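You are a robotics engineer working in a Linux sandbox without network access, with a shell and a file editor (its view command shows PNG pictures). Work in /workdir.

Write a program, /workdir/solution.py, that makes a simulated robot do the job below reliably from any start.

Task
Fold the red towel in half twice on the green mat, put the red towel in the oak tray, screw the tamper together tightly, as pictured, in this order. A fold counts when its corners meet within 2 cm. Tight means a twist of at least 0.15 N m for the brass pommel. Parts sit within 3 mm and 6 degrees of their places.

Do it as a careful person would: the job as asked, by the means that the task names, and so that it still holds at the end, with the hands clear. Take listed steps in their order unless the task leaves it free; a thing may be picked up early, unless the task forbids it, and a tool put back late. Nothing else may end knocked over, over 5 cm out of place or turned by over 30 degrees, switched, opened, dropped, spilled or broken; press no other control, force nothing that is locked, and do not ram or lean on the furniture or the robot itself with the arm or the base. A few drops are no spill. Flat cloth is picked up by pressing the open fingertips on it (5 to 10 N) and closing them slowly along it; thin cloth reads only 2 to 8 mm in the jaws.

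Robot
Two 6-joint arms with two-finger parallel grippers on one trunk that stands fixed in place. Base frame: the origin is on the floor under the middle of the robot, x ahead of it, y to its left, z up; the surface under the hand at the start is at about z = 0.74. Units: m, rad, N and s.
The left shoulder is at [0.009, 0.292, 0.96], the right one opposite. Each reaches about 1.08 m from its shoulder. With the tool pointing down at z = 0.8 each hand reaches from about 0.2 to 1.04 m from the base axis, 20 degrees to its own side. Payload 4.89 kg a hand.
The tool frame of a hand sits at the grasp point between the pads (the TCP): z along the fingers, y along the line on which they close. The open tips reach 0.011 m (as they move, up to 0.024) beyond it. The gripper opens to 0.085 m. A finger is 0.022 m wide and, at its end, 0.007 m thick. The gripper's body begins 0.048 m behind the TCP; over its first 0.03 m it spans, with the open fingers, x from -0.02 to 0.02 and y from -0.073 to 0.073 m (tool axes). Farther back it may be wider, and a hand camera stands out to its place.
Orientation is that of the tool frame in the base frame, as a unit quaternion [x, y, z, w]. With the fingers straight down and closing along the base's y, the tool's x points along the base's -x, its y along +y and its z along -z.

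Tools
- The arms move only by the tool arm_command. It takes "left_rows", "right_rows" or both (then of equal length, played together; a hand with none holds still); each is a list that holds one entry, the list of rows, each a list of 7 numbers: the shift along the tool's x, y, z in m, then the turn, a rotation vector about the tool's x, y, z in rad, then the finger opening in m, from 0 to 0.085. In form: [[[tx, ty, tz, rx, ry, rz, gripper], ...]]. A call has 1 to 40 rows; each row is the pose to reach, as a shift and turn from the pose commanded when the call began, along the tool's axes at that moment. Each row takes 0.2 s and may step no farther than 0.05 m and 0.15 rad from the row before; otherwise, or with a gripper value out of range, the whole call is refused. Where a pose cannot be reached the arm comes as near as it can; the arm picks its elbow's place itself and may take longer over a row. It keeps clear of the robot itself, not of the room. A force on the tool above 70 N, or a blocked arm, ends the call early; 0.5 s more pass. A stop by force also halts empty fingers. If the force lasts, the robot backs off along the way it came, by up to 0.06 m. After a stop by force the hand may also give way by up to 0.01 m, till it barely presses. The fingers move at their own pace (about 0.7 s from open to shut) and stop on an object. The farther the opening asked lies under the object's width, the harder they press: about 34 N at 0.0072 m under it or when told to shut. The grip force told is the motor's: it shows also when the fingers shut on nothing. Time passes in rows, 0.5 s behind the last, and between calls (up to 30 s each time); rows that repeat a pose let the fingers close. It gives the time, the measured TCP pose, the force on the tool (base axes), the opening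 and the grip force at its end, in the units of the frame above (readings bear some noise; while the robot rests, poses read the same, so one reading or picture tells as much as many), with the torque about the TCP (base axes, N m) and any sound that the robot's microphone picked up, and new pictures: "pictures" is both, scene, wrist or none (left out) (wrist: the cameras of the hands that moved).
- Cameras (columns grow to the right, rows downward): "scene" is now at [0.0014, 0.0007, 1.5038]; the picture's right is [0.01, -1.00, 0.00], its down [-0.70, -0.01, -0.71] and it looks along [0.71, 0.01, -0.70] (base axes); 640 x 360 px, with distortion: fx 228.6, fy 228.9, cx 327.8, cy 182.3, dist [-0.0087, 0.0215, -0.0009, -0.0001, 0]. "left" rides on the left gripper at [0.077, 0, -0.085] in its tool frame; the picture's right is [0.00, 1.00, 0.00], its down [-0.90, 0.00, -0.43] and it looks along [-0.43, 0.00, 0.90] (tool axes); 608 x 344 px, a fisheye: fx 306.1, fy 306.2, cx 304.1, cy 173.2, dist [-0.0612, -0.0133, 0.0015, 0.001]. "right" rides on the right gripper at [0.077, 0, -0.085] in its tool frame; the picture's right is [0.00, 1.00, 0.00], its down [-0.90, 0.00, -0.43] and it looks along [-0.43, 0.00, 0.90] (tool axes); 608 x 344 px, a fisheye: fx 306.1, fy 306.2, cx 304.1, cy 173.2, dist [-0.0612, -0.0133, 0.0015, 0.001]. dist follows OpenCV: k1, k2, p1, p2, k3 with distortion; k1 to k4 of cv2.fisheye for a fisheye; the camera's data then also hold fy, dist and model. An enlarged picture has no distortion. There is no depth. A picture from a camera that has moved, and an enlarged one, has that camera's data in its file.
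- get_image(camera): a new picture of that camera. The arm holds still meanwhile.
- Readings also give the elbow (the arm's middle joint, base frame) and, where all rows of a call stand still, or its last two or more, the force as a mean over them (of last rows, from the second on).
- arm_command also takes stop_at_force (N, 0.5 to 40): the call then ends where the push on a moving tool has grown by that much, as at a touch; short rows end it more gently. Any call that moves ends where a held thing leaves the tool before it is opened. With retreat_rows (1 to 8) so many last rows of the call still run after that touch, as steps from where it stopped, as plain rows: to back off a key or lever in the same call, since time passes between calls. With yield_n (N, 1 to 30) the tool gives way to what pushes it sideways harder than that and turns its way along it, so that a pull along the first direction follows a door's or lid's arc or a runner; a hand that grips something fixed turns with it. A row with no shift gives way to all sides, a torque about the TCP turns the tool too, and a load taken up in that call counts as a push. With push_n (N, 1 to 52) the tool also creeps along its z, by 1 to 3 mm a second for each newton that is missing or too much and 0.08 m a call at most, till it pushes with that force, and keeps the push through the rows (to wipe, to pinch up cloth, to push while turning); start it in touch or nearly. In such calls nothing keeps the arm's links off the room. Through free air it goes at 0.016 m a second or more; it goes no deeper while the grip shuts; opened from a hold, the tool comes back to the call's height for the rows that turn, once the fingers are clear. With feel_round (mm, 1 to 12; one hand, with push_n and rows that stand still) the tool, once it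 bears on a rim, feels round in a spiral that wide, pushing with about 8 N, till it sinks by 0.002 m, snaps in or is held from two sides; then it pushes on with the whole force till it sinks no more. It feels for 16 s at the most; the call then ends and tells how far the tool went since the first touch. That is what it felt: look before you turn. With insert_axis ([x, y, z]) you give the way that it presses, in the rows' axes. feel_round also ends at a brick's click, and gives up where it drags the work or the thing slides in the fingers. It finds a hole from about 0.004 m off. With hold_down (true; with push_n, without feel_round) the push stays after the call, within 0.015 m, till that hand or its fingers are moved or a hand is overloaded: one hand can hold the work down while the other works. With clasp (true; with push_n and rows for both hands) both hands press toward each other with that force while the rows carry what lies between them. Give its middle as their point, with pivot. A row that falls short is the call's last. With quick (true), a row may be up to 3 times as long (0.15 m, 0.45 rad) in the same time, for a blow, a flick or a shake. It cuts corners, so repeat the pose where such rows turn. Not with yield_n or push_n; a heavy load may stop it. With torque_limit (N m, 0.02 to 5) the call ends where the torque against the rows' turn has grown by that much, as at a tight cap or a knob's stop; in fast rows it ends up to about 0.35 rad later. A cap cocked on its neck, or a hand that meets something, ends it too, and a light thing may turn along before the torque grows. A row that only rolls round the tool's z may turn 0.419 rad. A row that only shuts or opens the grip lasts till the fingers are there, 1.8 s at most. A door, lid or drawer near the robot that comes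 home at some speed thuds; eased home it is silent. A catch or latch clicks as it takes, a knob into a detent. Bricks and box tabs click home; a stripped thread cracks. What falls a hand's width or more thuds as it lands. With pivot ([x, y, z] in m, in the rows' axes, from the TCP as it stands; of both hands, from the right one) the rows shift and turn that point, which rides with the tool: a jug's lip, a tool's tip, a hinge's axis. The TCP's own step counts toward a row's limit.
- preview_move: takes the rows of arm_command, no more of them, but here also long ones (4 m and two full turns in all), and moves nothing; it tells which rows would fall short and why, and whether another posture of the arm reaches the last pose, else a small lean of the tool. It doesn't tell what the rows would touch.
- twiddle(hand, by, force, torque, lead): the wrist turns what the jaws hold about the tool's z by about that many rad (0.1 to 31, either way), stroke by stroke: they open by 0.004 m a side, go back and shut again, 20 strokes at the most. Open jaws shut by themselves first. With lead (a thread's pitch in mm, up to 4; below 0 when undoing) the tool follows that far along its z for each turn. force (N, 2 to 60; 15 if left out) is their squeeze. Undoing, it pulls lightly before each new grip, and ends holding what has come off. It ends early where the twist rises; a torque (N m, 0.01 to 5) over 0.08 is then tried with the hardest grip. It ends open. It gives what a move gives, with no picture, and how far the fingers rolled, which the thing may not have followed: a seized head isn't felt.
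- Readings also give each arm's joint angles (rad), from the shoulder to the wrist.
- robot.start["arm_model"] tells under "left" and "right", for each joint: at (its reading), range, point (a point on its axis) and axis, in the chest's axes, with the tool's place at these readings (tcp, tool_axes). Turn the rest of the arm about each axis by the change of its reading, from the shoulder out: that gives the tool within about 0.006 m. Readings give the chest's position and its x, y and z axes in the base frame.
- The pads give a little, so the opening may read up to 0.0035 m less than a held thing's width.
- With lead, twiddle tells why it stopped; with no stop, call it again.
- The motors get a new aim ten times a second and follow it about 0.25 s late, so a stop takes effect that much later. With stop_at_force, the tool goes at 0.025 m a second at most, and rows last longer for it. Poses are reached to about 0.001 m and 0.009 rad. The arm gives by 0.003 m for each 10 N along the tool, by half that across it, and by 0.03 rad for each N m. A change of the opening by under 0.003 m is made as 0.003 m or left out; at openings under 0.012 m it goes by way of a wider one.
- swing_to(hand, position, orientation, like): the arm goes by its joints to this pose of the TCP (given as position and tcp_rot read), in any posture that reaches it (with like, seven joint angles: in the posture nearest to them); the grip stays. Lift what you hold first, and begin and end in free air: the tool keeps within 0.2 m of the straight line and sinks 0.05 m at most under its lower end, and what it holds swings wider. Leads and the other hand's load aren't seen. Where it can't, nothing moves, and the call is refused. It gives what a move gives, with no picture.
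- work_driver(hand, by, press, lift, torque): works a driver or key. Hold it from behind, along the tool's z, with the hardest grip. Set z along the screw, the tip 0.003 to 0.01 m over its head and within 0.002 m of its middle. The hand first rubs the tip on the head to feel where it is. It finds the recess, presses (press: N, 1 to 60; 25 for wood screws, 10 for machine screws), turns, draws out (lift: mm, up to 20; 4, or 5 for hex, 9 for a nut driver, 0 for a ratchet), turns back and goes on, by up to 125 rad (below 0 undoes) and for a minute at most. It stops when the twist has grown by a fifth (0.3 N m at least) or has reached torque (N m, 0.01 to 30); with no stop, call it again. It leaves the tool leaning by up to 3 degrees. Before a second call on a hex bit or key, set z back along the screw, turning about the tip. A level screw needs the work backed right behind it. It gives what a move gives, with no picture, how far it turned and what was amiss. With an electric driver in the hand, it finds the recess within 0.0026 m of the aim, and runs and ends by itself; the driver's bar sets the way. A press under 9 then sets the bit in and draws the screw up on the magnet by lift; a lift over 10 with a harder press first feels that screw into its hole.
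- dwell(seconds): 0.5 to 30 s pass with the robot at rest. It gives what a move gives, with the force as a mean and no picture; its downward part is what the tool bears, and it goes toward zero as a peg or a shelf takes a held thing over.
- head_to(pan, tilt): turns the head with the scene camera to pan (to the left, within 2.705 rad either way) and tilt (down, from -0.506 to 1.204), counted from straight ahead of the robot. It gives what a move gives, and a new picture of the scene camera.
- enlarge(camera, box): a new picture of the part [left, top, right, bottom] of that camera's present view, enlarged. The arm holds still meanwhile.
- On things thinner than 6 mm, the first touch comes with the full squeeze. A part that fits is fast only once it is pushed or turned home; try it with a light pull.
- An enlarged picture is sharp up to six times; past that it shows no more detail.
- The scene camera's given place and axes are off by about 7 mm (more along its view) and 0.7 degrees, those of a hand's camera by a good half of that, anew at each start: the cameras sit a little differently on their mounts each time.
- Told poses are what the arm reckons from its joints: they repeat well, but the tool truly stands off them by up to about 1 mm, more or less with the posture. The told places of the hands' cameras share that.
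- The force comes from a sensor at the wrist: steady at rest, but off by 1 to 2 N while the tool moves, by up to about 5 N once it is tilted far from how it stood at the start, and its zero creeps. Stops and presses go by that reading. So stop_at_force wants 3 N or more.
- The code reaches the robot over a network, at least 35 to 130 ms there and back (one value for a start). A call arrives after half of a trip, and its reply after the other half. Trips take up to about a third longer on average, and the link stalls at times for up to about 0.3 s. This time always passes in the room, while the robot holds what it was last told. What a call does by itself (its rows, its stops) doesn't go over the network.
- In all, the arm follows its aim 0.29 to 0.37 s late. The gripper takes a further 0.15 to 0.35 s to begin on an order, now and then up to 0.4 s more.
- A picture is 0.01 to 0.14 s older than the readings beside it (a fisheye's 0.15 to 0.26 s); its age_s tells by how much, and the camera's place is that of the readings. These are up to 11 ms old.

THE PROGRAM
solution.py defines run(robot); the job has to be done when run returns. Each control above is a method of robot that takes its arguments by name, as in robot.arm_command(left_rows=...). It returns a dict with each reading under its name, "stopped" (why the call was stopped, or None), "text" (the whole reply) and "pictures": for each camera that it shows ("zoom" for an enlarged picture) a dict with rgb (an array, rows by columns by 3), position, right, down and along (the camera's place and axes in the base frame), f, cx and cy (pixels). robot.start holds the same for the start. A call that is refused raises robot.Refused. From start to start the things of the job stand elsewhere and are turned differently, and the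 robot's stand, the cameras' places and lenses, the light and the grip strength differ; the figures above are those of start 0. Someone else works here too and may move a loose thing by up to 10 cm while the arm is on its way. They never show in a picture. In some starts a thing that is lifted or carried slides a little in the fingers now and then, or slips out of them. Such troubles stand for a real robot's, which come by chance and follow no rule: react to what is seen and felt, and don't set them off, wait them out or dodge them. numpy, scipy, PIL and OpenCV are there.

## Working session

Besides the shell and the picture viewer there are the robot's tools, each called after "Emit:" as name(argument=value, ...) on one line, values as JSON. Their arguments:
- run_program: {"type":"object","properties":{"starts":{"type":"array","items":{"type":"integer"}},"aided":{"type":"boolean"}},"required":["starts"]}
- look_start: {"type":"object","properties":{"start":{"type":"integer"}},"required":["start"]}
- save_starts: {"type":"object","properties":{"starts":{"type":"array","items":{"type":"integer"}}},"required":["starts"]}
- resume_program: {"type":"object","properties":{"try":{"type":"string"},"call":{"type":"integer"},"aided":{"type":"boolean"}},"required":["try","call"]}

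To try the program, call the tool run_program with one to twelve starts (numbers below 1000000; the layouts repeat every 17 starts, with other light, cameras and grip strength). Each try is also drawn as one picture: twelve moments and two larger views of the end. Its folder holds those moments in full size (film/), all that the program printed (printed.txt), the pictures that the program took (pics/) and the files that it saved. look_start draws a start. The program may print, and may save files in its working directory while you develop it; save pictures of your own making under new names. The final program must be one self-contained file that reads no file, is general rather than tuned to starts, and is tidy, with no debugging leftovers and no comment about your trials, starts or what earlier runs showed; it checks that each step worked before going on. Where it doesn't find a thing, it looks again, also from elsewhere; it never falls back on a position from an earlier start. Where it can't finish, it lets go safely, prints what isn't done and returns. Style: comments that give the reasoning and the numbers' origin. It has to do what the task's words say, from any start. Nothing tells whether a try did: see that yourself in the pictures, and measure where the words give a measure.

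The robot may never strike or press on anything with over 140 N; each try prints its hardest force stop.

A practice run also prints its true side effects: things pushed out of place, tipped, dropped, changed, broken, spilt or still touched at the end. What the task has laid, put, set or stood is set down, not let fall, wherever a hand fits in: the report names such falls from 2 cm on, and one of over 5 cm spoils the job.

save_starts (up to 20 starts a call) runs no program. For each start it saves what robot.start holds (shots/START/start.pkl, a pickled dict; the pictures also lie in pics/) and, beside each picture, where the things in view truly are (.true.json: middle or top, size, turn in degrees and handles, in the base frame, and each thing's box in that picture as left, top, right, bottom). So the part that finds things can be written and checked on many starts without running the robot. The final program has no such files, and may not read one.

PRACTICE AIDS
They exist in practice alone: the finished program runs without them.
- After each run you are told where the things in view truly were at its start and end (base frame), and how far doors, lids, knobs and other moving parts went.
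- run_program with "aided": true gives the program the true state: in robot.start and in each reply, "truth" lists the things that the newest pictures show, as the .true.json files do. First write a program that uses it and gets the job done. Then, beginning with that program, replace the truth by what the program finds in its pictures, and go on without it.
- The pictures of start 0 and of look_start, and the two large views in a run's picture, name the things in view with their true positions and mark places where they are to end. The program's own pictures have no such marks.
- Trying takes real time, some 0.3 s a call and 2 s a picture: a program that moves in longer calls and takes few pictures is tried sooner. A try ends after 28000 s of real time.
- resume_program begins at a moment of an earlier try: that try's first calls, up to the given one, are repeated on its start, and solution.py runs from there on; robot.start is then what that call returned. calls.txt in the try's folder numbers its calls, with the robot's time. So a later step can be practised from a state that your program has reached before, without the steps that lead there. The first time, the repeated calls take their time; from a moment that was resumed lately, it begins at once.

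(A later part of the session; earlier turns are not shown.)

```bash
cd /workdir/dev; wc -l a_head.py dbg.py [b-z]_*.py; cat go.sh ../build.sh; cat a_head.py dbg.py
```

```text
    52 a_head.py
    37 dbg.py
   157 b_motion.py
    69 c_cam.py
   171 d_cell.py
   205 e_look.py
   160 f_cloth.py
   217 g_spread.py
   255 h_fold.py
   180 p_parts.py
   406 q_tamper.py
    29 z_run.py
  1938 total
#!/bin/bash
cd /workdir/dev; cat x_common.txt "$@" > zz.txt; cd ..; ./build.sh zz.txt
#!/bin/bash
cd /workdir/dev; cat a_head.py dbg.py [b-y]_*.py ${1:-z_run.py} > ../solution.py; python3 -m py_compile ../solution.py
import contextlib
import copy
import functools
import itertools

import cv2
import numpy as np
from scipy import ndimage, optimize, stats
from scipy.spatial.transform import Rotation as Rot

HANDS = ("left", "right")
SIDE = {"left": 1.0, "right": -1.0}          # sign of y on each hand's own side
OTHER = {"left": "right", "right": "left"}
UP = np.array([0.0, 0.0, 1.0])


class Trouble(Exception):
    """A step cannot be finished; the text says why."""


class Mishap(Trouble):
    """An attempt went wrong in a way that a fresh attempt can mend."""


def unit(v):
    v = np.asarray(v, float)
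    return v / (np.linalg.norm(v) + 1e-12)


def wrap(angle, period=2 * np.pi):
    return (angle + period / 2) % period - period / 2


def heading(v):
    return float(np.arctan2(v[1], v[0]))


def bearing(angle):
    return np.array([np.cos(angle), np.sin(angle)])


def at(xy, z):
    return np.array([xy[0], xy[1], z], float)


def down(yaw=0.0, nod=0.0):
    """Fingers down. At yaw 0 they close along the base's y and the camera is on the robot's
    side. nod swings the fingers away from the camera about their closing line, so both
    fingertips stay equally high."""
    return Rot.from_rotvec([0, 0, yaw]) * Rot.from_quat([0, 1, 0, 0]) * Rot.from_rotvec([0, -nod, 0])


import time as _time, pickle as _pickle
_T0=_time.time()
def LOG(*a):
    with open('log.txt','a') as f:
        f.write(' '.join(str(np.round(x,3).tolist()) if isinstance(x,(np.ndarray,float,np.floating)) else str(x) for x in a)+'\n')
_N=[0]
def SAVE(name,im):
    _N[0]+=1
    cv2.imwrite(f'd{_N[0]:03d}_{name}.jpg',im[...,::-1] if im.ndim==3 else im,[cv2.IMWRITE_JPEG_QUALITY,90])
_TRUTH={}
def TRUE(reply,name):
    for t in reply.get('truth',[]): _TRUTH[t['name']]=t
    return _TRUTH.get(name)
def TW(a,tag):
    t=TRUE(a.reply,'red towel'); C=t and np.array(t['own_corners'])
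    d=[] if not t else np.round([1000*np.linalg.norm(C[i]-C[j]) for i,j in ((0,3),(1,2),(0,1),(2,3),(0,2),(1,3))]).astype(int).tolist()
    LOG(f"[{a.reply['clock']:.0f}s]",tag,*( (str(np.round(C*1000).astype(int).tolist()).replace(' ',''),t['lies_open'],str(d).replace(' ','')) if t else ()),'w',*[float(round(a.width(h)*1000,1)) for h in HANDS], 'STOP '+str(a.reply['stopped'])[:100] if a.reply['stopped'] else '',*(['tip',(fingertips(a,'left')*1000).astype(int)] if VAR.get('trace') else []))
    if 'short' in a.reply['text'] or 'out of reach' in a.reply['text']: LOG('    TEXT',[l[:200] for l in a.reply['text'].split('\n') if 'short' in l or 'reach' in l])
    return C
def KEEP(cell,top):
    C=TW(cell.arms,'look'); SAVE('top',top.rgb)
    cv2.imwrite(f'k{_N[0]:03d}.png',top.rgb[...,::-1])
    with open(f'k{_N[0]:03d}.txt','w') as f: f.write(repr(dict(C=None if C is None else C.tolist(),mat=[cell.mat.centre.tolist(),cell.mat.half.tolist(),float(cell.mat.yaw)])))
    top.n=_N[0]
def AID(cell,tips):
    C=np.array(_TRUTH['red towel']['own_corners'])
    for t in tips: t.corner=float(np.linalg.norm(C[:,:2]-t.xy,axis=1).min()<0.012)
def MARK(top,tips,pinches):
    im=top.rgb.copy(); P=lambda xy: tuple(int(round(v)) for v in top.plan.to_cell(xy))
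    cv2.drawContours(im,cv2.findContours(top.mask.astype(np.uint8),0,1)[0],-1,(255,255,0),1)
    for t in tips: cv2.circle(im,P(t.xy),int(3+5*max(t.corner,0)),(0,255,255),1)
    for p in pinches:
        cv2.line(im,P(p.edge),P(p.edge+p.inward*p.depth),(0,0,255),2)
    if 'red towel' in _TRUTH:
        for i,c in enumerate(_TRUTH['red towel']['own_corners']): cv2.putText(im,str(i),tuple(np.array(P(np.array(c)))+[-4,4]),0,0.45,(0,0,0),1)
    cv2.imwrite(f'd{top.n:03d}_top.jpg',im[...,::-1])
CAP=1000; VAR={'bite':0.036,'inset':0.036,'lay':[(-0.022,0.048,0.9,0.008,0.15),(-0.058,0.03,0.9,0.017,0.28),(-0.063,0.016,0.9,0.01,0.28),(-0.061,0.011,0.9,-0.004,0.28)],'out':[(-0.086,0.036,0.9,-0.003,0.28),(-0.11,0.12,1.1,0,0.2)]}
```

```bash
cd /workdir/dev; cat h_fold.py
```

```text
# ---------------------------------------------------------------------------- folding
#
# A pinch from above takes one layer only. So the first fold ends with the short hems standing out
# over the table's edge, where a hand can take all layers by their faces.

OVERHANG = np.array([0.024, 0.02])     # left and right: enough for a bite, too little to hang down
ADVANCE = 0.006     # how far the lower fingertip goes in over the table


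def on_lower_tip(point, rot, gap):
    """The pose that puts the tip of the lower finger, on its inner face, at this point."""
    return point - rot.apply([0, -np.sign(rot.apply([0, 1, 0])[2]) * gap / 2, finger_reach(gap)]), rot, gap


def pitched(yaw, pitch, roll):
    """Fingers pointing toward `yaw` and `pitch` below level. At a roll of +-90 degrees they are one above
    the other, with the camera to their right or left."""
    return Rot.from_rotvec(yaw * UP) * Rot.from_rotvec([0, pitch - np.pi / 2, 0]) * down(roll)


def flattest(arms, poses):
    """The least pitch at which the wrists can take these poses."""
    for pitch in np.arange(0.45, 1.0, 0.05):
        if all(arms.model[h].reaches(*pose[:2]) for both in poses(pitch) for h, pose in both.items()):
            break
    return pitch


def hem_ridges(cell, sheet):
    """The left hand at the middle of the far hem, the right at the near one. Where the far hand has to
    lean toward the robot to reach, the near one leans too, to make room for it."""
    axes = sheet.box.axes
    far, near = (Tip((sheet.corners[end, "left"] + sheet.corners[end, "right"]) / 2 - end * 0.01 * axes[0], axes[1]) for end in (FAR, NEAR))
    left = Ridge(cell, "left", far, -axes[0], 0.04)
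    for nod in max(left.nod - 0.07, 0) + np.arange(0, 0.25, 0.07):
        right = Ridge(cell, "right", near, -axes[0], 0.04, nod)
        if cell.arms.way(*[{p.hand: p.pose(lift) for p in (left, right)} for lift in (0.09, 0)]):
            break
    left.shift, right.shift = -0.005 * axes[0], 0.005 * axes[0]
    return [left, right]


def hem_places(cell, across):
    """Where the towel's near hem lies, as the mat's `along`, at these places. The head sees the hem and the
    mat's front rim in one picture, so its own error drops out."""
    mat = cell.mat
    along, columns = np.arange(-0.04, 0.09, 0.001) - mat.half[0], np.linspace(*across, 40)
    points = np.concatenate([mat.point(along[:, None], columns), np.full((len(along), 40, 1), MAT)], -1)
    u, v = cell.head_view().pixels(points).mean((0, 1)).astype(int).tolist()
    rgb = cell.head_view([u - 48, v - 27, u + 48, v + 27]).sample(points)
    SAVE('hem', cv2.resize(rgb, (240, 130)))
    gaps = is_green(rgb).sum(0) * 0.001
    return stats.siegelslopes(gaps, columns)[0] * (across - np.mean(across)) + np.median(gaps) - mat.half[0]


def fold_hanging(cell, sheet):
    """Lifts the towel by the middles of its long hems, so that its halves hang together, turns it to face
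    the robot, and draws it onto the mat. Then lays it again with the short hems just over the table's edge."""
    arms, mat, ridges = cell.arms, cell.mat, hem_ridges(cell, sheet)
    LOG('  ridges', [(float(round(p.yaw, 2)), float(round(p.nod, 2))) for p in ridges])
    if any(seen.edge_near(p.edge) is None for p, seen in zip(ridges, hover(cell, ridges))) or not catch(arms, ridges, 0.0009):
        raise Mishap("the towel's hems were not caught")
    half, (along, across) = span(arms) / 2, mat.local((fingertips(arms, "left") + fingertips(arms, "right")) / 2)

    def hands(along, height, across=0.02, turned=1.0):
        angle = sheet.box.yaw + turned * (mat.yaw + np.pi / 2 - sheet.box.yaw)
        return {p.hand: tip_pose(arms, p.hand, at(mat.point(own, across) + SIDE[p.hand] * half * bearing(angle), MAT + height),
                                 p.yaw + angle - sheet.box.yaw) for p, own in zip(ridges, np.broadcast_to(along, 2))}

    def drape(end):
        carry(arms, hands(before, 0.2), hands(before, 0.1), hands(cell.front + 0.04, 0.045), hands(end - 0.03, 0.02), hands(end, 0.008),
              step=0.025, settle=1)

    before, end = cell.front - 0.04, 0.01 + LONG / 2 - mat.half[0]
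    path = [{h: (arms.pos[h] + at(-0.01 * mat.axes[0], 0.08), None, None) for h in HANDS},
            {h: (arms.pos[h] + at(-0.06 * mat.axes[0], 0.2), None, None) for h in HANDS},
            hands(-0.12, 0.22, across, 0.33), hands(-0.14, 0.22, turned=0.67), hands(-0.14, 0.22)]
    LOG('  free', arms.free(*path))
    carry(arms, *path, step=0.03)
    half += 0.012
    carry(arms, hands(-0.14, 0.22), step=0.004, stop_at_force=3)
    half = span(arms) / 2 - 0.001
    TW(arms, 'taut')
    drape(end)
    TW(arms, 'on mat')
    lengths = np.clip(end - hem_places(cell, 0.02 + np.array([half, -half])), 0.13, 0.19)
    LOG('  lengths', lengths)
    carry(arms, hands(-0.01, 0.1), hands(cell.front + 0.05, 0.19), step=0.03)
    drape(cell.front - OVERHANG + lengths)
    TW(arms, 'laid')
    let_go(arms, HANDS)


def jaws_at_edge(cell, across, back, height, pitch, roll, gap=0.0):
    """The pose with the lower fingertip `back` before the table's edge, pointing at it."""
    mat = cell.mat
    return on_lower_tip(at(mat.point(cell.front - back, across), MAT + height), pitched(mat.yaw, pitch, roll), gap)


def clamp(cell, hand, across, roll):
    """Takes the overhanging hems by their faces: the lower finger goes in beneath them, rises along
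    the table's edge to scoop up what droops, and slides in under them before the upper one shuts."""
    arms = cell.arms

    def jaws(back, height, pitch, gap):
        return {hand: jaws_at_edge(cell, across, back, height, pitch, roll, gap)}

    low = flattest(arms, lambda pitch: [jaws(0.05, -0.03, pitch, 0.05), jaws(-ADVANCE, 0.007, pitch, 0)])
    LOG('  pitch', low)
    arms.arrive(jaws(0.06, 0.05, low + 0.2, 0.05))
    arms.follow(jaws(0.05, -0.03, low, 0.05), jaws(0.003, -0.03, low, 0.05), jaws(0.003, -0.004, low, 0.05), step=0.025)
    arms.follow(jaws(0.003, 0.007, low, 0.05), jaws(-ADVANCE, 0.007, low, 0.05), step=0.006)
    arms.follow(jaws(-ADVANCE, 0.007, low, 0), step=0.007, settle=5)
    TW(arms, 'clamped')
    return low


def fold_over(cell, strip, face):
    """Turns the right half over onto the left one. The right hand has the two corners by their faces, the left
    one the end of the first crease. They stay low, so that the cloth rolls over without a kink."""
    arms, mat, axes, bite = cell.arms, cell.mat, strip.box.axes, VAR['bite']
    start, end = (mat.local(strip.corners[NEAR, h])[1] - SIDE[h] * bite for h in ("right", "left"))
    # The half swings round as it rolls over if the strip is wedge-shaped, and to a side that depends on
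    # which face of the cloth is up. The gains are measured.
    end -= 0.002 + 0.4 * (strip.depths[0] - strip.depths[1]) + 0.0049 * face
    short = 0.0033 + 0.0018 * face
    LOG('  face', face, 'dd', strip.depths[0] - strip.depths[1], 'endoff', 0.002 + 0.4 * (strip.depths[0] - strip.depths[1]) + 0.0049 * face, 'short', short)
    pitch = clamp(cell, "right", start, -np.pi / 2)
    far = Pinch(cell, "left", Tip(strip.corners[FAR, "right"] - 0.012 * axes[0], axes[1]), axes[0], 0.034)
    LOG('  far', far.yaw, far.nod)
    arms.arrive({"left": far.pose(0.06)})
    if not catch(arms, [far]):
        raise Mishap("the far corner was not caught")
    held, upright = fingertips(arms, "left")[:2], arms.rot["left"]
    goal = strip.corners[FAR, "left"] - 0.012 * axes[0] - (far.depth - 0.007) * axes[1]

    def hands(k, height, turned, back=0.0, gap=0.0):
        lean = Rot.from_rotvec(-0.7 * k * at(axes[0], 0)) * Rot.from_rotvec(k * twist * UP) * upright
        spot = at(held + k * (goal - held) + back * axes[1], MAT + height + 0.4 * back)
        return {"right": jaws_at_edge(cell, start + k * (end - start), back - ADVANCE + short * k, height, pitch, (0.98 * turned - 0.5) * np.pi, gap),
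                "left": on_lower_tip(spot, lean, gap)}

    for twist in np.arange(0, 0.6, 0.05):       # the left wrist is near the end of its roll
        if arms.model["left"].reaches(*hands(1, 0.08, 1, 0.06)["left"][:2]):
            break
    LOG('  twist', twist)
    path = [hands(*p) for p in ((0, 0.02, 0.1), (0.1, 0.04, 0.45), (0.3, 0.05, 0.85), (0.6, 0.045, 1), (0.85, 0.035, 1), (1, 0.012, 1))]
    LOG('  free', arms.free(*path))
    carry(arms, *path, step=0.025, settle=1)
    TW(arms, 'over')
    arms.follow(hands(1, 0.012, 1, 0, 0.022), step=0.005, settle=2)
    TW(arms, 'open')
    arms.follow(hands(1, 0.012, 1, 0.04, 0.022), step=0.01)
    arms.follow(hands(1, 0.08, 1, 0.06, 0.022))
    TW(arms, 'free')
    iron(arms, [Pinch(cell, "left", Tip(strip.corners[FAR, "left"] - 0.015 * axes[0], -axes[1]), -axes[0])])


def carry_to_tray(cell, packet, tray):
    """Takes all four hems by their faces, draws the folded towel wholly onto the mat, and from there lays
    it in the tray. Hanging from its hems it keeps its folds; it lands with its first crease at the far end.
    The hold lies nearer to the corners than to the second crease, since loose corners would flop under."""
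    arms, mat = cell.arms, cell.mat
    across = mat.local(packet.corners[NEAR, "left"])[1] - VAR['inset']
    off = across - mat.local(packet.box.centre)[1]
    low = clamp(cell, "left", across, np.pi / 2)
    if not holds(arms, "left", 0.0033):     # four layers read 3.5 mm or more, and each makes 0.8 mm
        raise Mishap("not all four layers were caught")

    def hand(place, along, height, pitch, aside=-0.012, bank=0.0, gap=0):
        """A bank lowers the side with the corners."""
        rot = Rot.from_rotvec(-bank * at(place.axes[0], 0)) * pitched(place.yaw, pitch, np.pi / 2)
        return {"left": on_lower_tip(at(place.point(along, off + aside), height + (TRAY_FLOOR if place is tray else MAT)), rot, gap)}

    def steps(tag, *path, **options):
        if not VAR.get('trace'):
            return carry(arms, *path, **options)
        for k, w in enumerate(path):
            reply = carry(arms, w, **options); TW(arms, tag + 'abcdefg'[k])
            if VAR['trace'] > 1: wzoom(cell, 'right', fingertips(arms, 'left') - 0.03 * UP, 70, tag)
        return reply

    def lay(place, *poses):
        """The hand first drifts to the left, which draws out the sagging side with the second crease. In the end it
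        sweeps to the right with the corners on the ground, which draws out the lowest one if it hangs down.
        The pitch keeps the lower knuckle off the table and the tray's rim."""
        steps('lay', *[hand(place, *pose) for pose in ((0.08, 0.16, 1.1), (0.04, 0.1, 1.0), *poses)], step=0.02, settle=1)
        TW(arms, 'laid')
        arms.follow(hand(place, *poses[-1], gap=0.02), step=0.012, settle=2)
        TW(arms, 'open')

    spot, landed = Rectangle(mat.point(-0.03, across - off), TRAY, mat.yaw), (-0.064, 0.014, 0.85, 0)
    steps('lift', *[{"left": jaws_at_edge(cell, across, back, height, pitch, np.pi / 2)} for back, height, pitch in (
        (-ADVANCE, 0.022, low), (-0.02, 0.06, low), (-0.07, 0.14, 0.8))], hand(spot, 0.02, 0.22, 1.1), hand(spot, 0.08, 0.21, 1.1), step=0.025, settle=1)
    TW(arms, 'hangs')
    lay(spot, (-0.022, 0.045, 0.9, -0.005), landed)
    arms.follow(hand(spot, *landed), step=0.007, settle=4)
    TW(arms, 'shut')
    reply = steps('lift', hand(spot, -0.04, 0.12, 1.0), hand(spot, 0.03, 0.23, 1.1), hand(tray, 0.08, 0.23, 1.1), step=0.025, settle=2, pictures="wrist")
    TW(arms, 'over tray')
    seen = fit_tray(cell.view("left", reply["pictures"]["left"]), tray.centre, 0.12)
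    if seen and np.linalg.norm(seen.centre - tray.centre) > 0.012:      # somebody has moved it
        tray = seen
        carry(arms, hand(tray, 0.08, 0.23, 1.1), step=0.025, settle=2)
    lay(tray, *VAR['lay'])
    arms.follow(*[hand(tray, *pose, 0.02) for pose in VAR['out']], step=0.015)
    TW(arms, 'free')


def check_in_tray(cell):
    """Still a quarter of the open towel, and all of it within the tray's walls."""
    tray = find_tray(cell)
    top = Top(cell.view("left"), cell.mat, cell.mat.local(tray.centre)[1], tray)
    KEEP(cell, top); wzoom(cell, 'left', at(tray.centre, MAT), 100, 'w')
    packet = Sheet(top)
    if not packet.measures(LONG / 2, SHORT / 2, 0.022) or tray.depth(top.outline).min() < 0.002:
        raise Mishap("the towel does not lie folded in the tray")
    return packet, tray


def smooth_top_corner(cell, packet, tray):
    """The jaws may have turned up the top layer's corner. The finger needs 1 cm beside it."""
    tip = packet.tip(NEAR, "left")
    tip.xy = tip.xy + tip.inward * max(0.016 - tray.depth(tip.xy), 0) * np.sqrt(2)
    pinch = Pinch(cell, "left", tip, -packet.box.axes[0])
    pinch.floor = TRAY_FLOOR + 0.003
    LOG('  room', tray.depth(tip.xy), pinch.yaw, pinch.nod)
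    if np.isfinite(pinch.cost):
        iron(cell.arms, [pinch])


def fold_towel(cell):
    """Each stage is measured before the next; whatever went wrong, the towel is spread anew."""
    random = np.random.default_rng(0)
    for setbacks in itertools.count():
        sheet = spread(cell, random, setbacks)
        pattern = sheet.pattern()
        try:
            fold_hanging(cell, sheet)
            strip = Sheet(look_down(cell, -0.1))
            if not strip.measures(LONG / 2, SHORT, 0.015) or np.ptp(strip.depths) > 0.008:
                raise Mishap("the first fold is askew")
            fold_over(cell, strip, pattern.prod())
            packet = Sheet(look_down(cell, -0.1)); wzoom(cell, 'left', at(packet.box.centre, MAT), 75, 'w')
            if not packet.measures(LONG / 2, SHORT / 2, 0.015) or packet.top_layer_off(pattern) > 0.011 or packet.blunt[NEAR, "left"] > 0.018:
                raise Mishap("the second fold is askew")
            carry_to_tray(cell, packet, find_tray(cell))
            smooth_top_corner(cell, *check_in_tray(cell))
            check_in_tray(cell)
            TW(cell.arms, 'END')
            return
        except Mishap as mishap:
            put_down(cell, mishap)
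```

```bash
cd /workdir/dev; cat b_motion.py c_cam.py d_cell.py
```

```text
# ---------------------------------------------------------------------------- motion

class ArmModel:
    """Kinematics from robot.start["arm_model"], to pick poses that the arm can reach."""

    def __init__(self, model, chest):
        self.used = [i for i, a in enumerate(model["axis"]) if np.linalg.norm(a) > 0.5]
        self.home = np.array(model["at"])[self.used]
        self.limits = np.array(model["range"])[self.used]
        self.points = np.array(model["point"])[self.used] + chest
        self.axes = np.array([unit(model["axis"][i]) for i in self.used])
        self.tcp = np.array(model["tcp"]) + chest
        self.tool = Rot.from_matrix(np.array(model["tool_axes"]).T).as_matrix()

    def forward(self, q):
        turn, shift, points, axes = np.eye(3), np.zeros(3), [], []
        for own, point, axis in zip(Rot.from_rotvec(self.axes * (q - self.home)[:, None]).as_matrix(),
                                    self.points, self.axes):
            points.append(turn @ point + shift)
            axes.append(turn @ axis)
            shift = shift + turn @ (point - own @ point)
            turn = turn @ own
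        return turn @ self.tcp + shift, turn @ self.tool, np.array(points), np.array(axes)

    def reaches(self, position, rot, bend=0.3):
        """True if the pose is reached in the start's posture with the elbow bent by `bend`."""
        q, goal = self.home.copy(), rot.as_matrix()
        for _ in range(30):
            tcp, tool, points, axes = self.forward(q)
            error = np.r_[position - tcp, 0.3 * Rot.from_matrix(goal @ tool.T).as_rotvec()]
            if np.linalg.norm(error) < 5e-4:
                return q[2] > bend and abs(q[4]) > 0.35 and abs(q[5]) < self.limits[5, 1] - 0.1
            jac = np.vstack([np.cross(axes, tcp - points).T, 0.3 * axes.T])
            step = np.linalg.solve(jac.T @ jac + 1e-4 * np.eye(6), jac.T @ error)
            q = np.clip(q + step * min(1.0, 0.5 / np.abs(step).max()), *self.limits.T)
        return False


class Arms:
    """Moves both hands to poses in the base frame and keeps track of what was commanded."""

    def __init__(self, robot):
        self.robot, self.reply = robot, robot.start
        chest = np.array(self.reply["chest position"])
        self.model = {h: ArmModel(self.reply["arm_model"][h], chest) for h in HANDS}
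        self.pos = {h: self.measured(h)[0] for h in HANDS}
        self.rot = {h: self.measured(h)[1] for h in HANDS}
        self.gap = {h: min(0.085, self.width(h)) for h in HANDS}

    def measured(self, hand):
        return np.array(self.reply[hand + "_position"]), Rot.from_quat(self.reply[hand + "_tcp_rot"])

    def width(self, hand):
        return self.reply[hand + "_width"]

    def force(self, hand):
        return np.array(self.reply.get(hand + "_mean force", self.reply[hand + "_wrist_force"]))

    def take_reply(self, reply):
        """After a stop or a press the commanded pose is no longer the last row: where the
        reading differs by more than the arm's accuracy (1 mm, 0.009 rad), go by the reading."""
        self.reply = reply
        for hand in HANDS:
            pos, rot = self.measured(hand)
            if np.linalg.norm(pos - self.pos[hand]) > 0.0015:
                self.pos[hand] = pos
            if (rot.inv() * self.rot[hand]).magnitude() > 0.012:
                self.rot[hand] = rot
        return reply

    def rows(self, paths):
        return {h + "_rows": [[np.r_[self.rot[h].inv().apply(p - self.pos[h]), (self.rot[h].inv() * r).as_rotvec(), g].tolist()
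                               for p, r, g in path]] for h, path in paths.items()}

    def play(self, paths, **options):
        """paths: for each hand equally many (position, rotation, opening), one a row."""
        for first in range(0, len(next(iter(paths.values()))), 40):
            part = {h: path[first:first + 40] for h, path in paths.items()}
            reply = self.robot.arm_command(**self.rows(part), **options)
            for hand, path in part.items():
                self.pos[hand], self.rot[hand], self.gap[hand] = path[-1]
            if self.take_reply(reply)["stopped"]:
                if 'as was asked' not in reply['stopped'] and 'left the tool' not in reply['stopped']: LOG('HARDSTOP', reply['clock'], reply['stopped'][:150])
                break
        return self.reply

    def paths(self, waypoints, step=0.045):
        """Straight lines through waypoints, each {hand: (position, rotation, opening)}; None
        keeps a value. The hands arrive together. Rows may step 0.05 m and 0.15 rad at most."""
        hands = {h for w in waypoints for h in w}
        now = {h: (self.pos[h], self.rot[h], self.gap[h]) for h in hands}
        paths = {h: [] for h in hands}
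        for waypoint in waypoints:
            goal = {h: tuple(old if new is None else new for new, old in
                             zip(waypoint.get(h, (None,) * 3), now[h])) for h in hands}
            shift = {h: np.asarray(goal[h][0], float) - now[h][0] for h in hands}
            turn = {h: (now[h][1].inv() * goal[h][1]).as_rotvec() for h in hands}
            count = max(1, *(int(np.ceil(max(np.linalg.norm(shift[h]) / step, np.linalg.norm(turn[h]) / 0.145)))
                             for h in hands))
            for h in hands:
                paths[h] += [(now[h][0] + shift[h] * k, now[h][1] * Rot.from_rotvec(turn[h] * k), goal[h][2])
                             for k in np.arange(1, count + 1) / count]
                now[h] = paths[h][-1]
        return paths

    def follow(self, *waypoints, step=0.045, settle=0, **options):
        return self.play({h: p + p[-1:] * settle for h, p in self.paths(waypoints, step).items()}, **options)

    def free(self, *waypoints):
        """Asks the robot whether it can go this way without meeting itself or falling short."""
        paths = {h: p[::-1][::1 + len(p) // 41][::-1] for h, p in self.paths(waypoints).items()}
        text = self.robot.preview_move(**self.rows(paths))["text"]
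        if "fall short" in text: LOG('   preview:', text[:150])
        return "fall short" not in text

    def way(self, goal, *then):
        """How the hands get to their poses: together, or one after the other if they would meet."""
        singly = [{h: pose} for h, pose in goal.items()]
        return next((way for way in ([goal], singly, singly[::-1]) if self.free(*way, *then)), None)

    def draw_back(self):
        """Each hand goes up and to its own side, as soon as the other leaves it room."""
        for hand in HANDS * 2:
            raised = at(self.pos[hand], max(self.pos[hand][2], 0.92))
            aside = {hand: self.pose(hand, [0.65, SIDE[hand] * 0.33, 1.0], -SIDE[hand] * 0.8)}
            for via in (raised, raised + [0, SIDE[hand] * 0.1, 0], raised + [-0.1, 0, 0.05]):
                if self.free({hand: (via, None, None)}, aside):
                    self.follow({hand: (via, None, None)}, aside)
                    break

    def arrive(self, goal, **options):
        way = self.way(goal)
        if not way:
            self.draw_back()
            way = self.way(goal)
        if not way:
            raise Mishap("the hands could not get there")
        return self.follow(*way, **options)

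    def go(self, hand, position=None, rot=None, gap=None, **options):
        return self.follow({hand: (position, rot, gap)}, **options)

    def leaning(self, hand, position, yaw=0.0, least=0.0):
        """The most upright rotation that reaches there: leaning the fingers away from the
        shoulder brings the wrist nearer to it."""
        away = unit(np.asarray(position)[:2] - self.model[hand].points[0][:2])
        for lean in np.arange(least, 1.5, 0.08):
            rot = Rot.from_rotvec(lean * np.array([away[1], -away[0], 0])) * down(yaw)
            if self.model[hand].reaches(position, rot, 0.4):
                break
        return rot

    def pose(self, hand, position, yaw=0.0, gap=None):
        position = np.asarray(position, float)
        return position, self.leaning(hand, position, yaw), gap


# ---------------------------------------------------------------------------- cameras

class View:
    """A picture with its camera: maps between base-frame points and pixels."""

    def __init__(self, picture):
        self.rgb = picture["rgb"]
        self.origin = np.array(picture["position"], float)
        self.axes = np.array([picture["right"], picture["down"], picture["along"]], float)
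        self.focal = np.array([picture["f"], picture.get("fy", picture["f"])])
        self.centre = np.array([picture["cx"], picture["cy"]])
        self.dist = np.array(picture.get("dist", np.zeros(5)), float)
        self.fisheye = picture.get("model") == "fisheye"

    def remounted(self, tool, error):
        """The same picture from a camera shifted and turned by `error`, given in the tool's axes."""
        view = copy.copy(self)
        view.origin = self.origin + tool.apply(error[:3])
        view.axes = Rot.from_rotvec(tool.apply(error[3:])).apply(self.axes)
        return view

    def pixels(self, points):
        x, y, z = np.moveaxis((np.asarray(points, float) - self.origin) @ self.axes.T, -1, 0)
        k = self.dist
        if self.fisheye:
            r = np.hypot(x, y) + 1e-12
            t = np.arctan2(r, z)
            s = t * (1 + k[0] * t ** 2 + k[1] * t ** 4 + k[2] * t ** 6 + k[3] * t ** 8) / r
            u, v = x * s, y * s
        else:
            x, y = x / np.maximum(z, 1e-3), y / np.maximum(z, 1e-3)
            r2 = x * x + y * y
            s = 1 + k[0] * r2 + k[1] * r2 ** 2 + k[4] * r2 ** 3
            u = x * s + 2 * k[2] * x * y + k[3] * (r2 + 2 * x * x)
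            v = y * s + k[2] * (r2 + 2 * y * y) + 2 * k[3] * x * y
        return np.stack([u, v], -1) * self.focal + self.centre

    def rays(self, pixels):
        flat = ((np.asarray(pixels, float).reshape(-1, 1, 2) - self.centre) / self.focal)
        undo = cv2.fisheye.undistortPoints if self.fisheye else cv2.undistortPoints
        flat = undo(flat, np.eye(3), self.dist).reshape(-1, 2)
        rays = np.c_[flat, np.ones(len(flat))] @ self.axes
        return (rays / np.linalg.norm(rays, axis=1)[:, None]).reshape(np.shape(pixels)[:-1] + (3,))

    def on_level(self, pixels, z):
        rays = self.rays(pixels)
        return self.origin + rays * ((z - self.origin[2]) / rays[..., 2:])

    def sample(self, points, image=None):
        uv = self.pixels(points).astype(np.float32)
        return cv2.remap(self.rgb if image is None else image, uv[..., 0], uv[..., 1], cv2.INTER_LINEAR)


class Plan:
    """A grid on a level plane, as seen from above: rows run toward the robot, columns to its right."""

    def __init__(self, centre, half, z, res=0.001):
        self.corner, self.res, self.z = np.asarray(centre[:2]) + half, res, z
        rows, cols = np.meshgrid(*(np.arange(int(2 * h / res) + 1) for h in half), indexing="ij")
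        self.xy = self.corner - np.stack([rows, cols], -1) * res
        self.points = np.concatenate([self.xy, np.full(rows.shape + (1,), z)], -1)

    def to_xy(self, col_row):
        return self.corner - np.asarray(col_row, float)[..., ::-1] * self.res

    def to_cell(self, xy):
        return ((self.corner - np.asarray(xy)[..., :2]) / self.res)[..., ::-1]




# ---------------------------------------------------------------------------- the work place

TABLE = 0.74            # height of the table, from the task
MAT = TABLE + 0.002     # the mat is a thin sheet on it


def chroma(rgb, blur=0.7):
    """ln(R/G) and ln(B/G): they depend little on shade, and a colour cast only shifts them."""
    logs = np.log(cv2.GaussianBlur(rgb.astype(np.float32), (0, 0), blur) + 3)
    return logs[..., 0] - logs[..., 1], logs[..., 2] - logs[..., 1]


def is_green(rgb):
    """The mat's green exceeds its red and blue by 14 % or more; white things stay under 5 %."""
    return np.maximum(*chroma(rgb, 1.0)) < -0.07


def disk(radius):
    return cv2.getStructuringElement(cv2.MORPH_ELLIPSE, (2 * radius + 1,) * 2)


def morph(mask, operation, radius):
    return cv2.morphologyEx(mask.astype(np.uint8), operation, disk(radius)) > 0


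def largest(mask):
    labels, count = ndimage.label(mask)
    return labels == 1 + np.bincount(labels.ravel())[1:].argmax() if count else mask


class Rectangle:
    """A level rectangle; `half` holds its half sides along `yaw` (within 45 degrees of x) and across."""

    def __init__(self, centre, half, yaw):
        self.centre, self.half, self.yaw = np.array(centre, float), np.array(half, float), yaw
        self.axes = np.array([bearing(yaw), bearing(yaw + np.pi / 2)])

    @classmethod
    def around(cls, points):
        centre, size, degrees = cv2.minAreaRect(np.asarray(points, np.float32) * 1000)
        yaw = wrap(np.radians(degrees), np.pi / 2)
        swapped = round((np.radians(degrees) - yaw) / (np.pi / 2)) % 2
        return cls(np.array(centre) / 1000, np.array(size[::-1] if swapped else size) / 2000, yaw)

    def point(self, along, across):
        return self.centre + np.stack(np.broadcast_arrays(along, across), -1) @ self.axes

    def local(self, xy):
        return (np.asarray(xy)[..., :2] - self.centre) @ self.axes.T

    def depth(self, xy):
        """How far inside the rim these points are."""
        return (self.half - np.abs(self.local(xy))).min(-1)


class Cell:
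    """The robot at its table: knows the mat, and where the hand cameras truly sit."""

    def __init__(self, robot):
        self.robot, self.arms = robot, Arms(robot)
        self.mount = {h: np.zeros(6) for h in HANDS}
        self.mat = self.front = None

    def view(self, hand, picture=None):
        picture = picture or self.robot.get_image(camera=hand)["pictures"][hand]
        return View(picture).remounted(self.arms.measured(hand)[1], self.mount[hand])

    def head_view(self, box=None):
        """The head's picture, or an enlarged part of it, turned so that it agrees with the hands about the mat."""
        reply = self.robot.enlarge(camera="scene", box=box) if box else self.robot.get_image(camera="scene")
        return View(reply["pictures"]["zoom" if box else "scene"]).remounted(Rot.identity(), self.mount["head"])

    def spot_mat(self):
        """Roughly, with the head; if need be with the hands drawn aside and the head turned."""
        head = View(self.robot.start["pictures"]["scene"])
        for pan in (0.0, 0.4, -0.4):
            if mat := green_patch([head]):
                return mat, head
            self.arms.follow({h: self.arms.pose(h, [0.5, SIDE[h] * 0.45, TABLE + 0.3]) for h in HANDS})
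            head = View(self.robot.head_to(pan=pan, tilt=0.78)["pictures"]["scene"])
        raise Trouble("the green mat is not to be seen")

    def survey(self):
        """The hand cameras are some 4 mm and 0.4 degrees off their told mounts. The mat's rim
        must come out the same from every pose, which gives both the mounts and the mat."""
        arms, (rough, head), shots = self.arms, self.spot_mat(), []
        mat = rough
        for along, across, height, yaw in ((0.03, 0.17, 0.25, 3.0), (-0.04, 0.15, 0.22, 1.5), (-0.05, 0.17, 0.30, 0)) * 2:
            reply = arms.follow({h: arms.pose(h, at(mat.point(along, SIDE[h] * across), MAT + height),
                                              -SIDE[h] * yaw, 0.085) for h in HANDS}, settle=2, pictures="wrist")
            shots += [(h, View(reply["pictures"][h]), arms.measured(h)[1]) for h in HANDS]
            if yaw == 0:
                mat = green_patch([view for _, view, _ in shots]) or mat
                if fit := fit_mat_and_mounts(mat, shots):
                    break
        else:
            raise Trouble("the hand cameras do not show the mat's rim")
        self.mat, self.mount = fit
        seen, true = (unit(at(m.centre, MAT) - head.origin) for m in (rough, self.mat))
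        self.mount["head"] = np.r_[0, 0, 0, np.cross(seen, true)]
        self.front = table_front(self.mat, [view.remounted(tool, self.mount[h]) for h, view, tool in shots[-2:]])
        LOG('mat', self.mat.centre, self.mat.half * 2, self.mat.yaw, 'front', self.front, 'true', TRUE(self.robot.start, 'green mat'))
        LOG('mount', *[self.mount[h] * 1000 for h in (*HANDS, 'head')]); LOG('rough', rough.centre, rough.half * 2, mat.centre, mat.half * 2)


def green_patch(views):
    """The rectangle around the mat's green, or None if less than half a towel's area of it shows."""
    plan = Plan([0.8, 0.0], np.array([0.5, 0.8]), MAT, 0.004)
    green = largest(np.any([morph(is_green(view.sample(plan.points)), cv2.MORPH_OPEN, 2) for view in views], 0))
    return Rectangle.around(plan.xy[green]) if green.sum() * plan.res ** 2 > 0.04 else None


def rim_pixels(view, mat, reach):
    """Pixels on the mat's rim, sought within `reach` of where `mat` has it, with the rim's side."""
    steps, found = np.arange(-reach, reach, 0.0005), []
    for axis in (0, 1):
        for sign in (-1, 1):
            normal = sign * mat.axes[axis]
            starts = mat.centre + normal * mat.half[axis] + np.outer(
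                np.linspace(-0.93, 0.93, 40) * mat.half[1 - axis], mat.axes[1 - axis])
            points = np.concatenate([starts[:, None] + steps[:, None] * normal,
                                     np.full((40, len(steps), 1), MAT)], -1)
            for line, rgb in zip(points, view.sample(points)):
                green = is_green(rgb[None])[0]
                rise = ndimage.gaussian_filter1d(rgb[:, 0].astype(float), 2, order=1)
                k = 12 + rise[12:-12].argmax()
                # Green inside and a far brighter, neutral table outside: not the towel or a finger.
                if green[k - 12:k - 8].all() and rgb[k + 10].min() > min(1.25 * rgb[k - 10].max(), 245):
                    weight = np.maximum(rise[k - 6:k + 7] - 0.3 * rise[k], 0) + 1e-9
                    found.append(np.r_[view.pixels(np.average(line[k - 6:k + 7], 0, weight)), axis, sign])
    return np.array(found).reshape(-1, 4)


def fit_mat_and_mounts(mat, shots):
    """None unless all four sides of the rim were seen."""
    spread = np.tile([0.004] * 3 + [0.007] * 3, 2)
    x = np.r_[np.zeros(12), mat.centre, mat.half, mat.yaw]

    def unpack(x):
        return Rectangle(x[12:14], x[14:16], x[16]), dict(zip(HANDS, x[:12].reshape(2, 6)))

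    def misfit(x, rims):
        mat, mount = unpack(x)
        errors = [x[:12] / spread]
        for (hand, view, tool), rim in zip(shots, rims):
            if len(rim):
                local = mat.local(view.remounted(tool, mount[hand]).on_level(rim[:, :2], MAT))
                axis = rim[:, 2].astype(int)
                errors.append((local[np.arange(len(rim)), axis] * rim[:, 3] - mat.half[axis]) / 0.001)
        return np.concatenate(errors)

    for reach in (0.035, 0.012):
        mat, mount = unpack(x)
        rims = [rim_pixels(view.remounted(tool, mount[hand]), mat, reach) for hand, view, tool in shots]
        sides = np.unique(np.concatenate(rims)[:, 2:], axis=0, return_counts=True)[1]
        if len(sides) < 4 or sides.min() < 15:
            return None
        x = optimize.least_squares(misfit, x, args=(rims,), loss="soft_l1", x_scale=0.001).x
    LOG('rim', [len(r) for r in rims], np.percentile(np.abs(misfit(x, rims)[12:]), [50, 90, 99]))
    return unpack(x)


def table_front(mat, views):
    """The table's front edge, in the mat's `along`: where the white before the mat ends."""
    along = -mat.half[0] - np.arange(0.008, 0.15, 0.001)
    xy = mat.point(along[:, None], np.linspace(-1.2, 1.2, 25) * mat.half[1])
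    points = np.concatenate([xy, np.full(xy.shape[:2] + (1,), TABLE)], -1)
    white = np.max([view.sample(points).min(-1) for view in views], 0)
    return along[np.percentile(np.argmax(white < 0.6 * np.median(white[0]), 0), 75).astype(int)]
```

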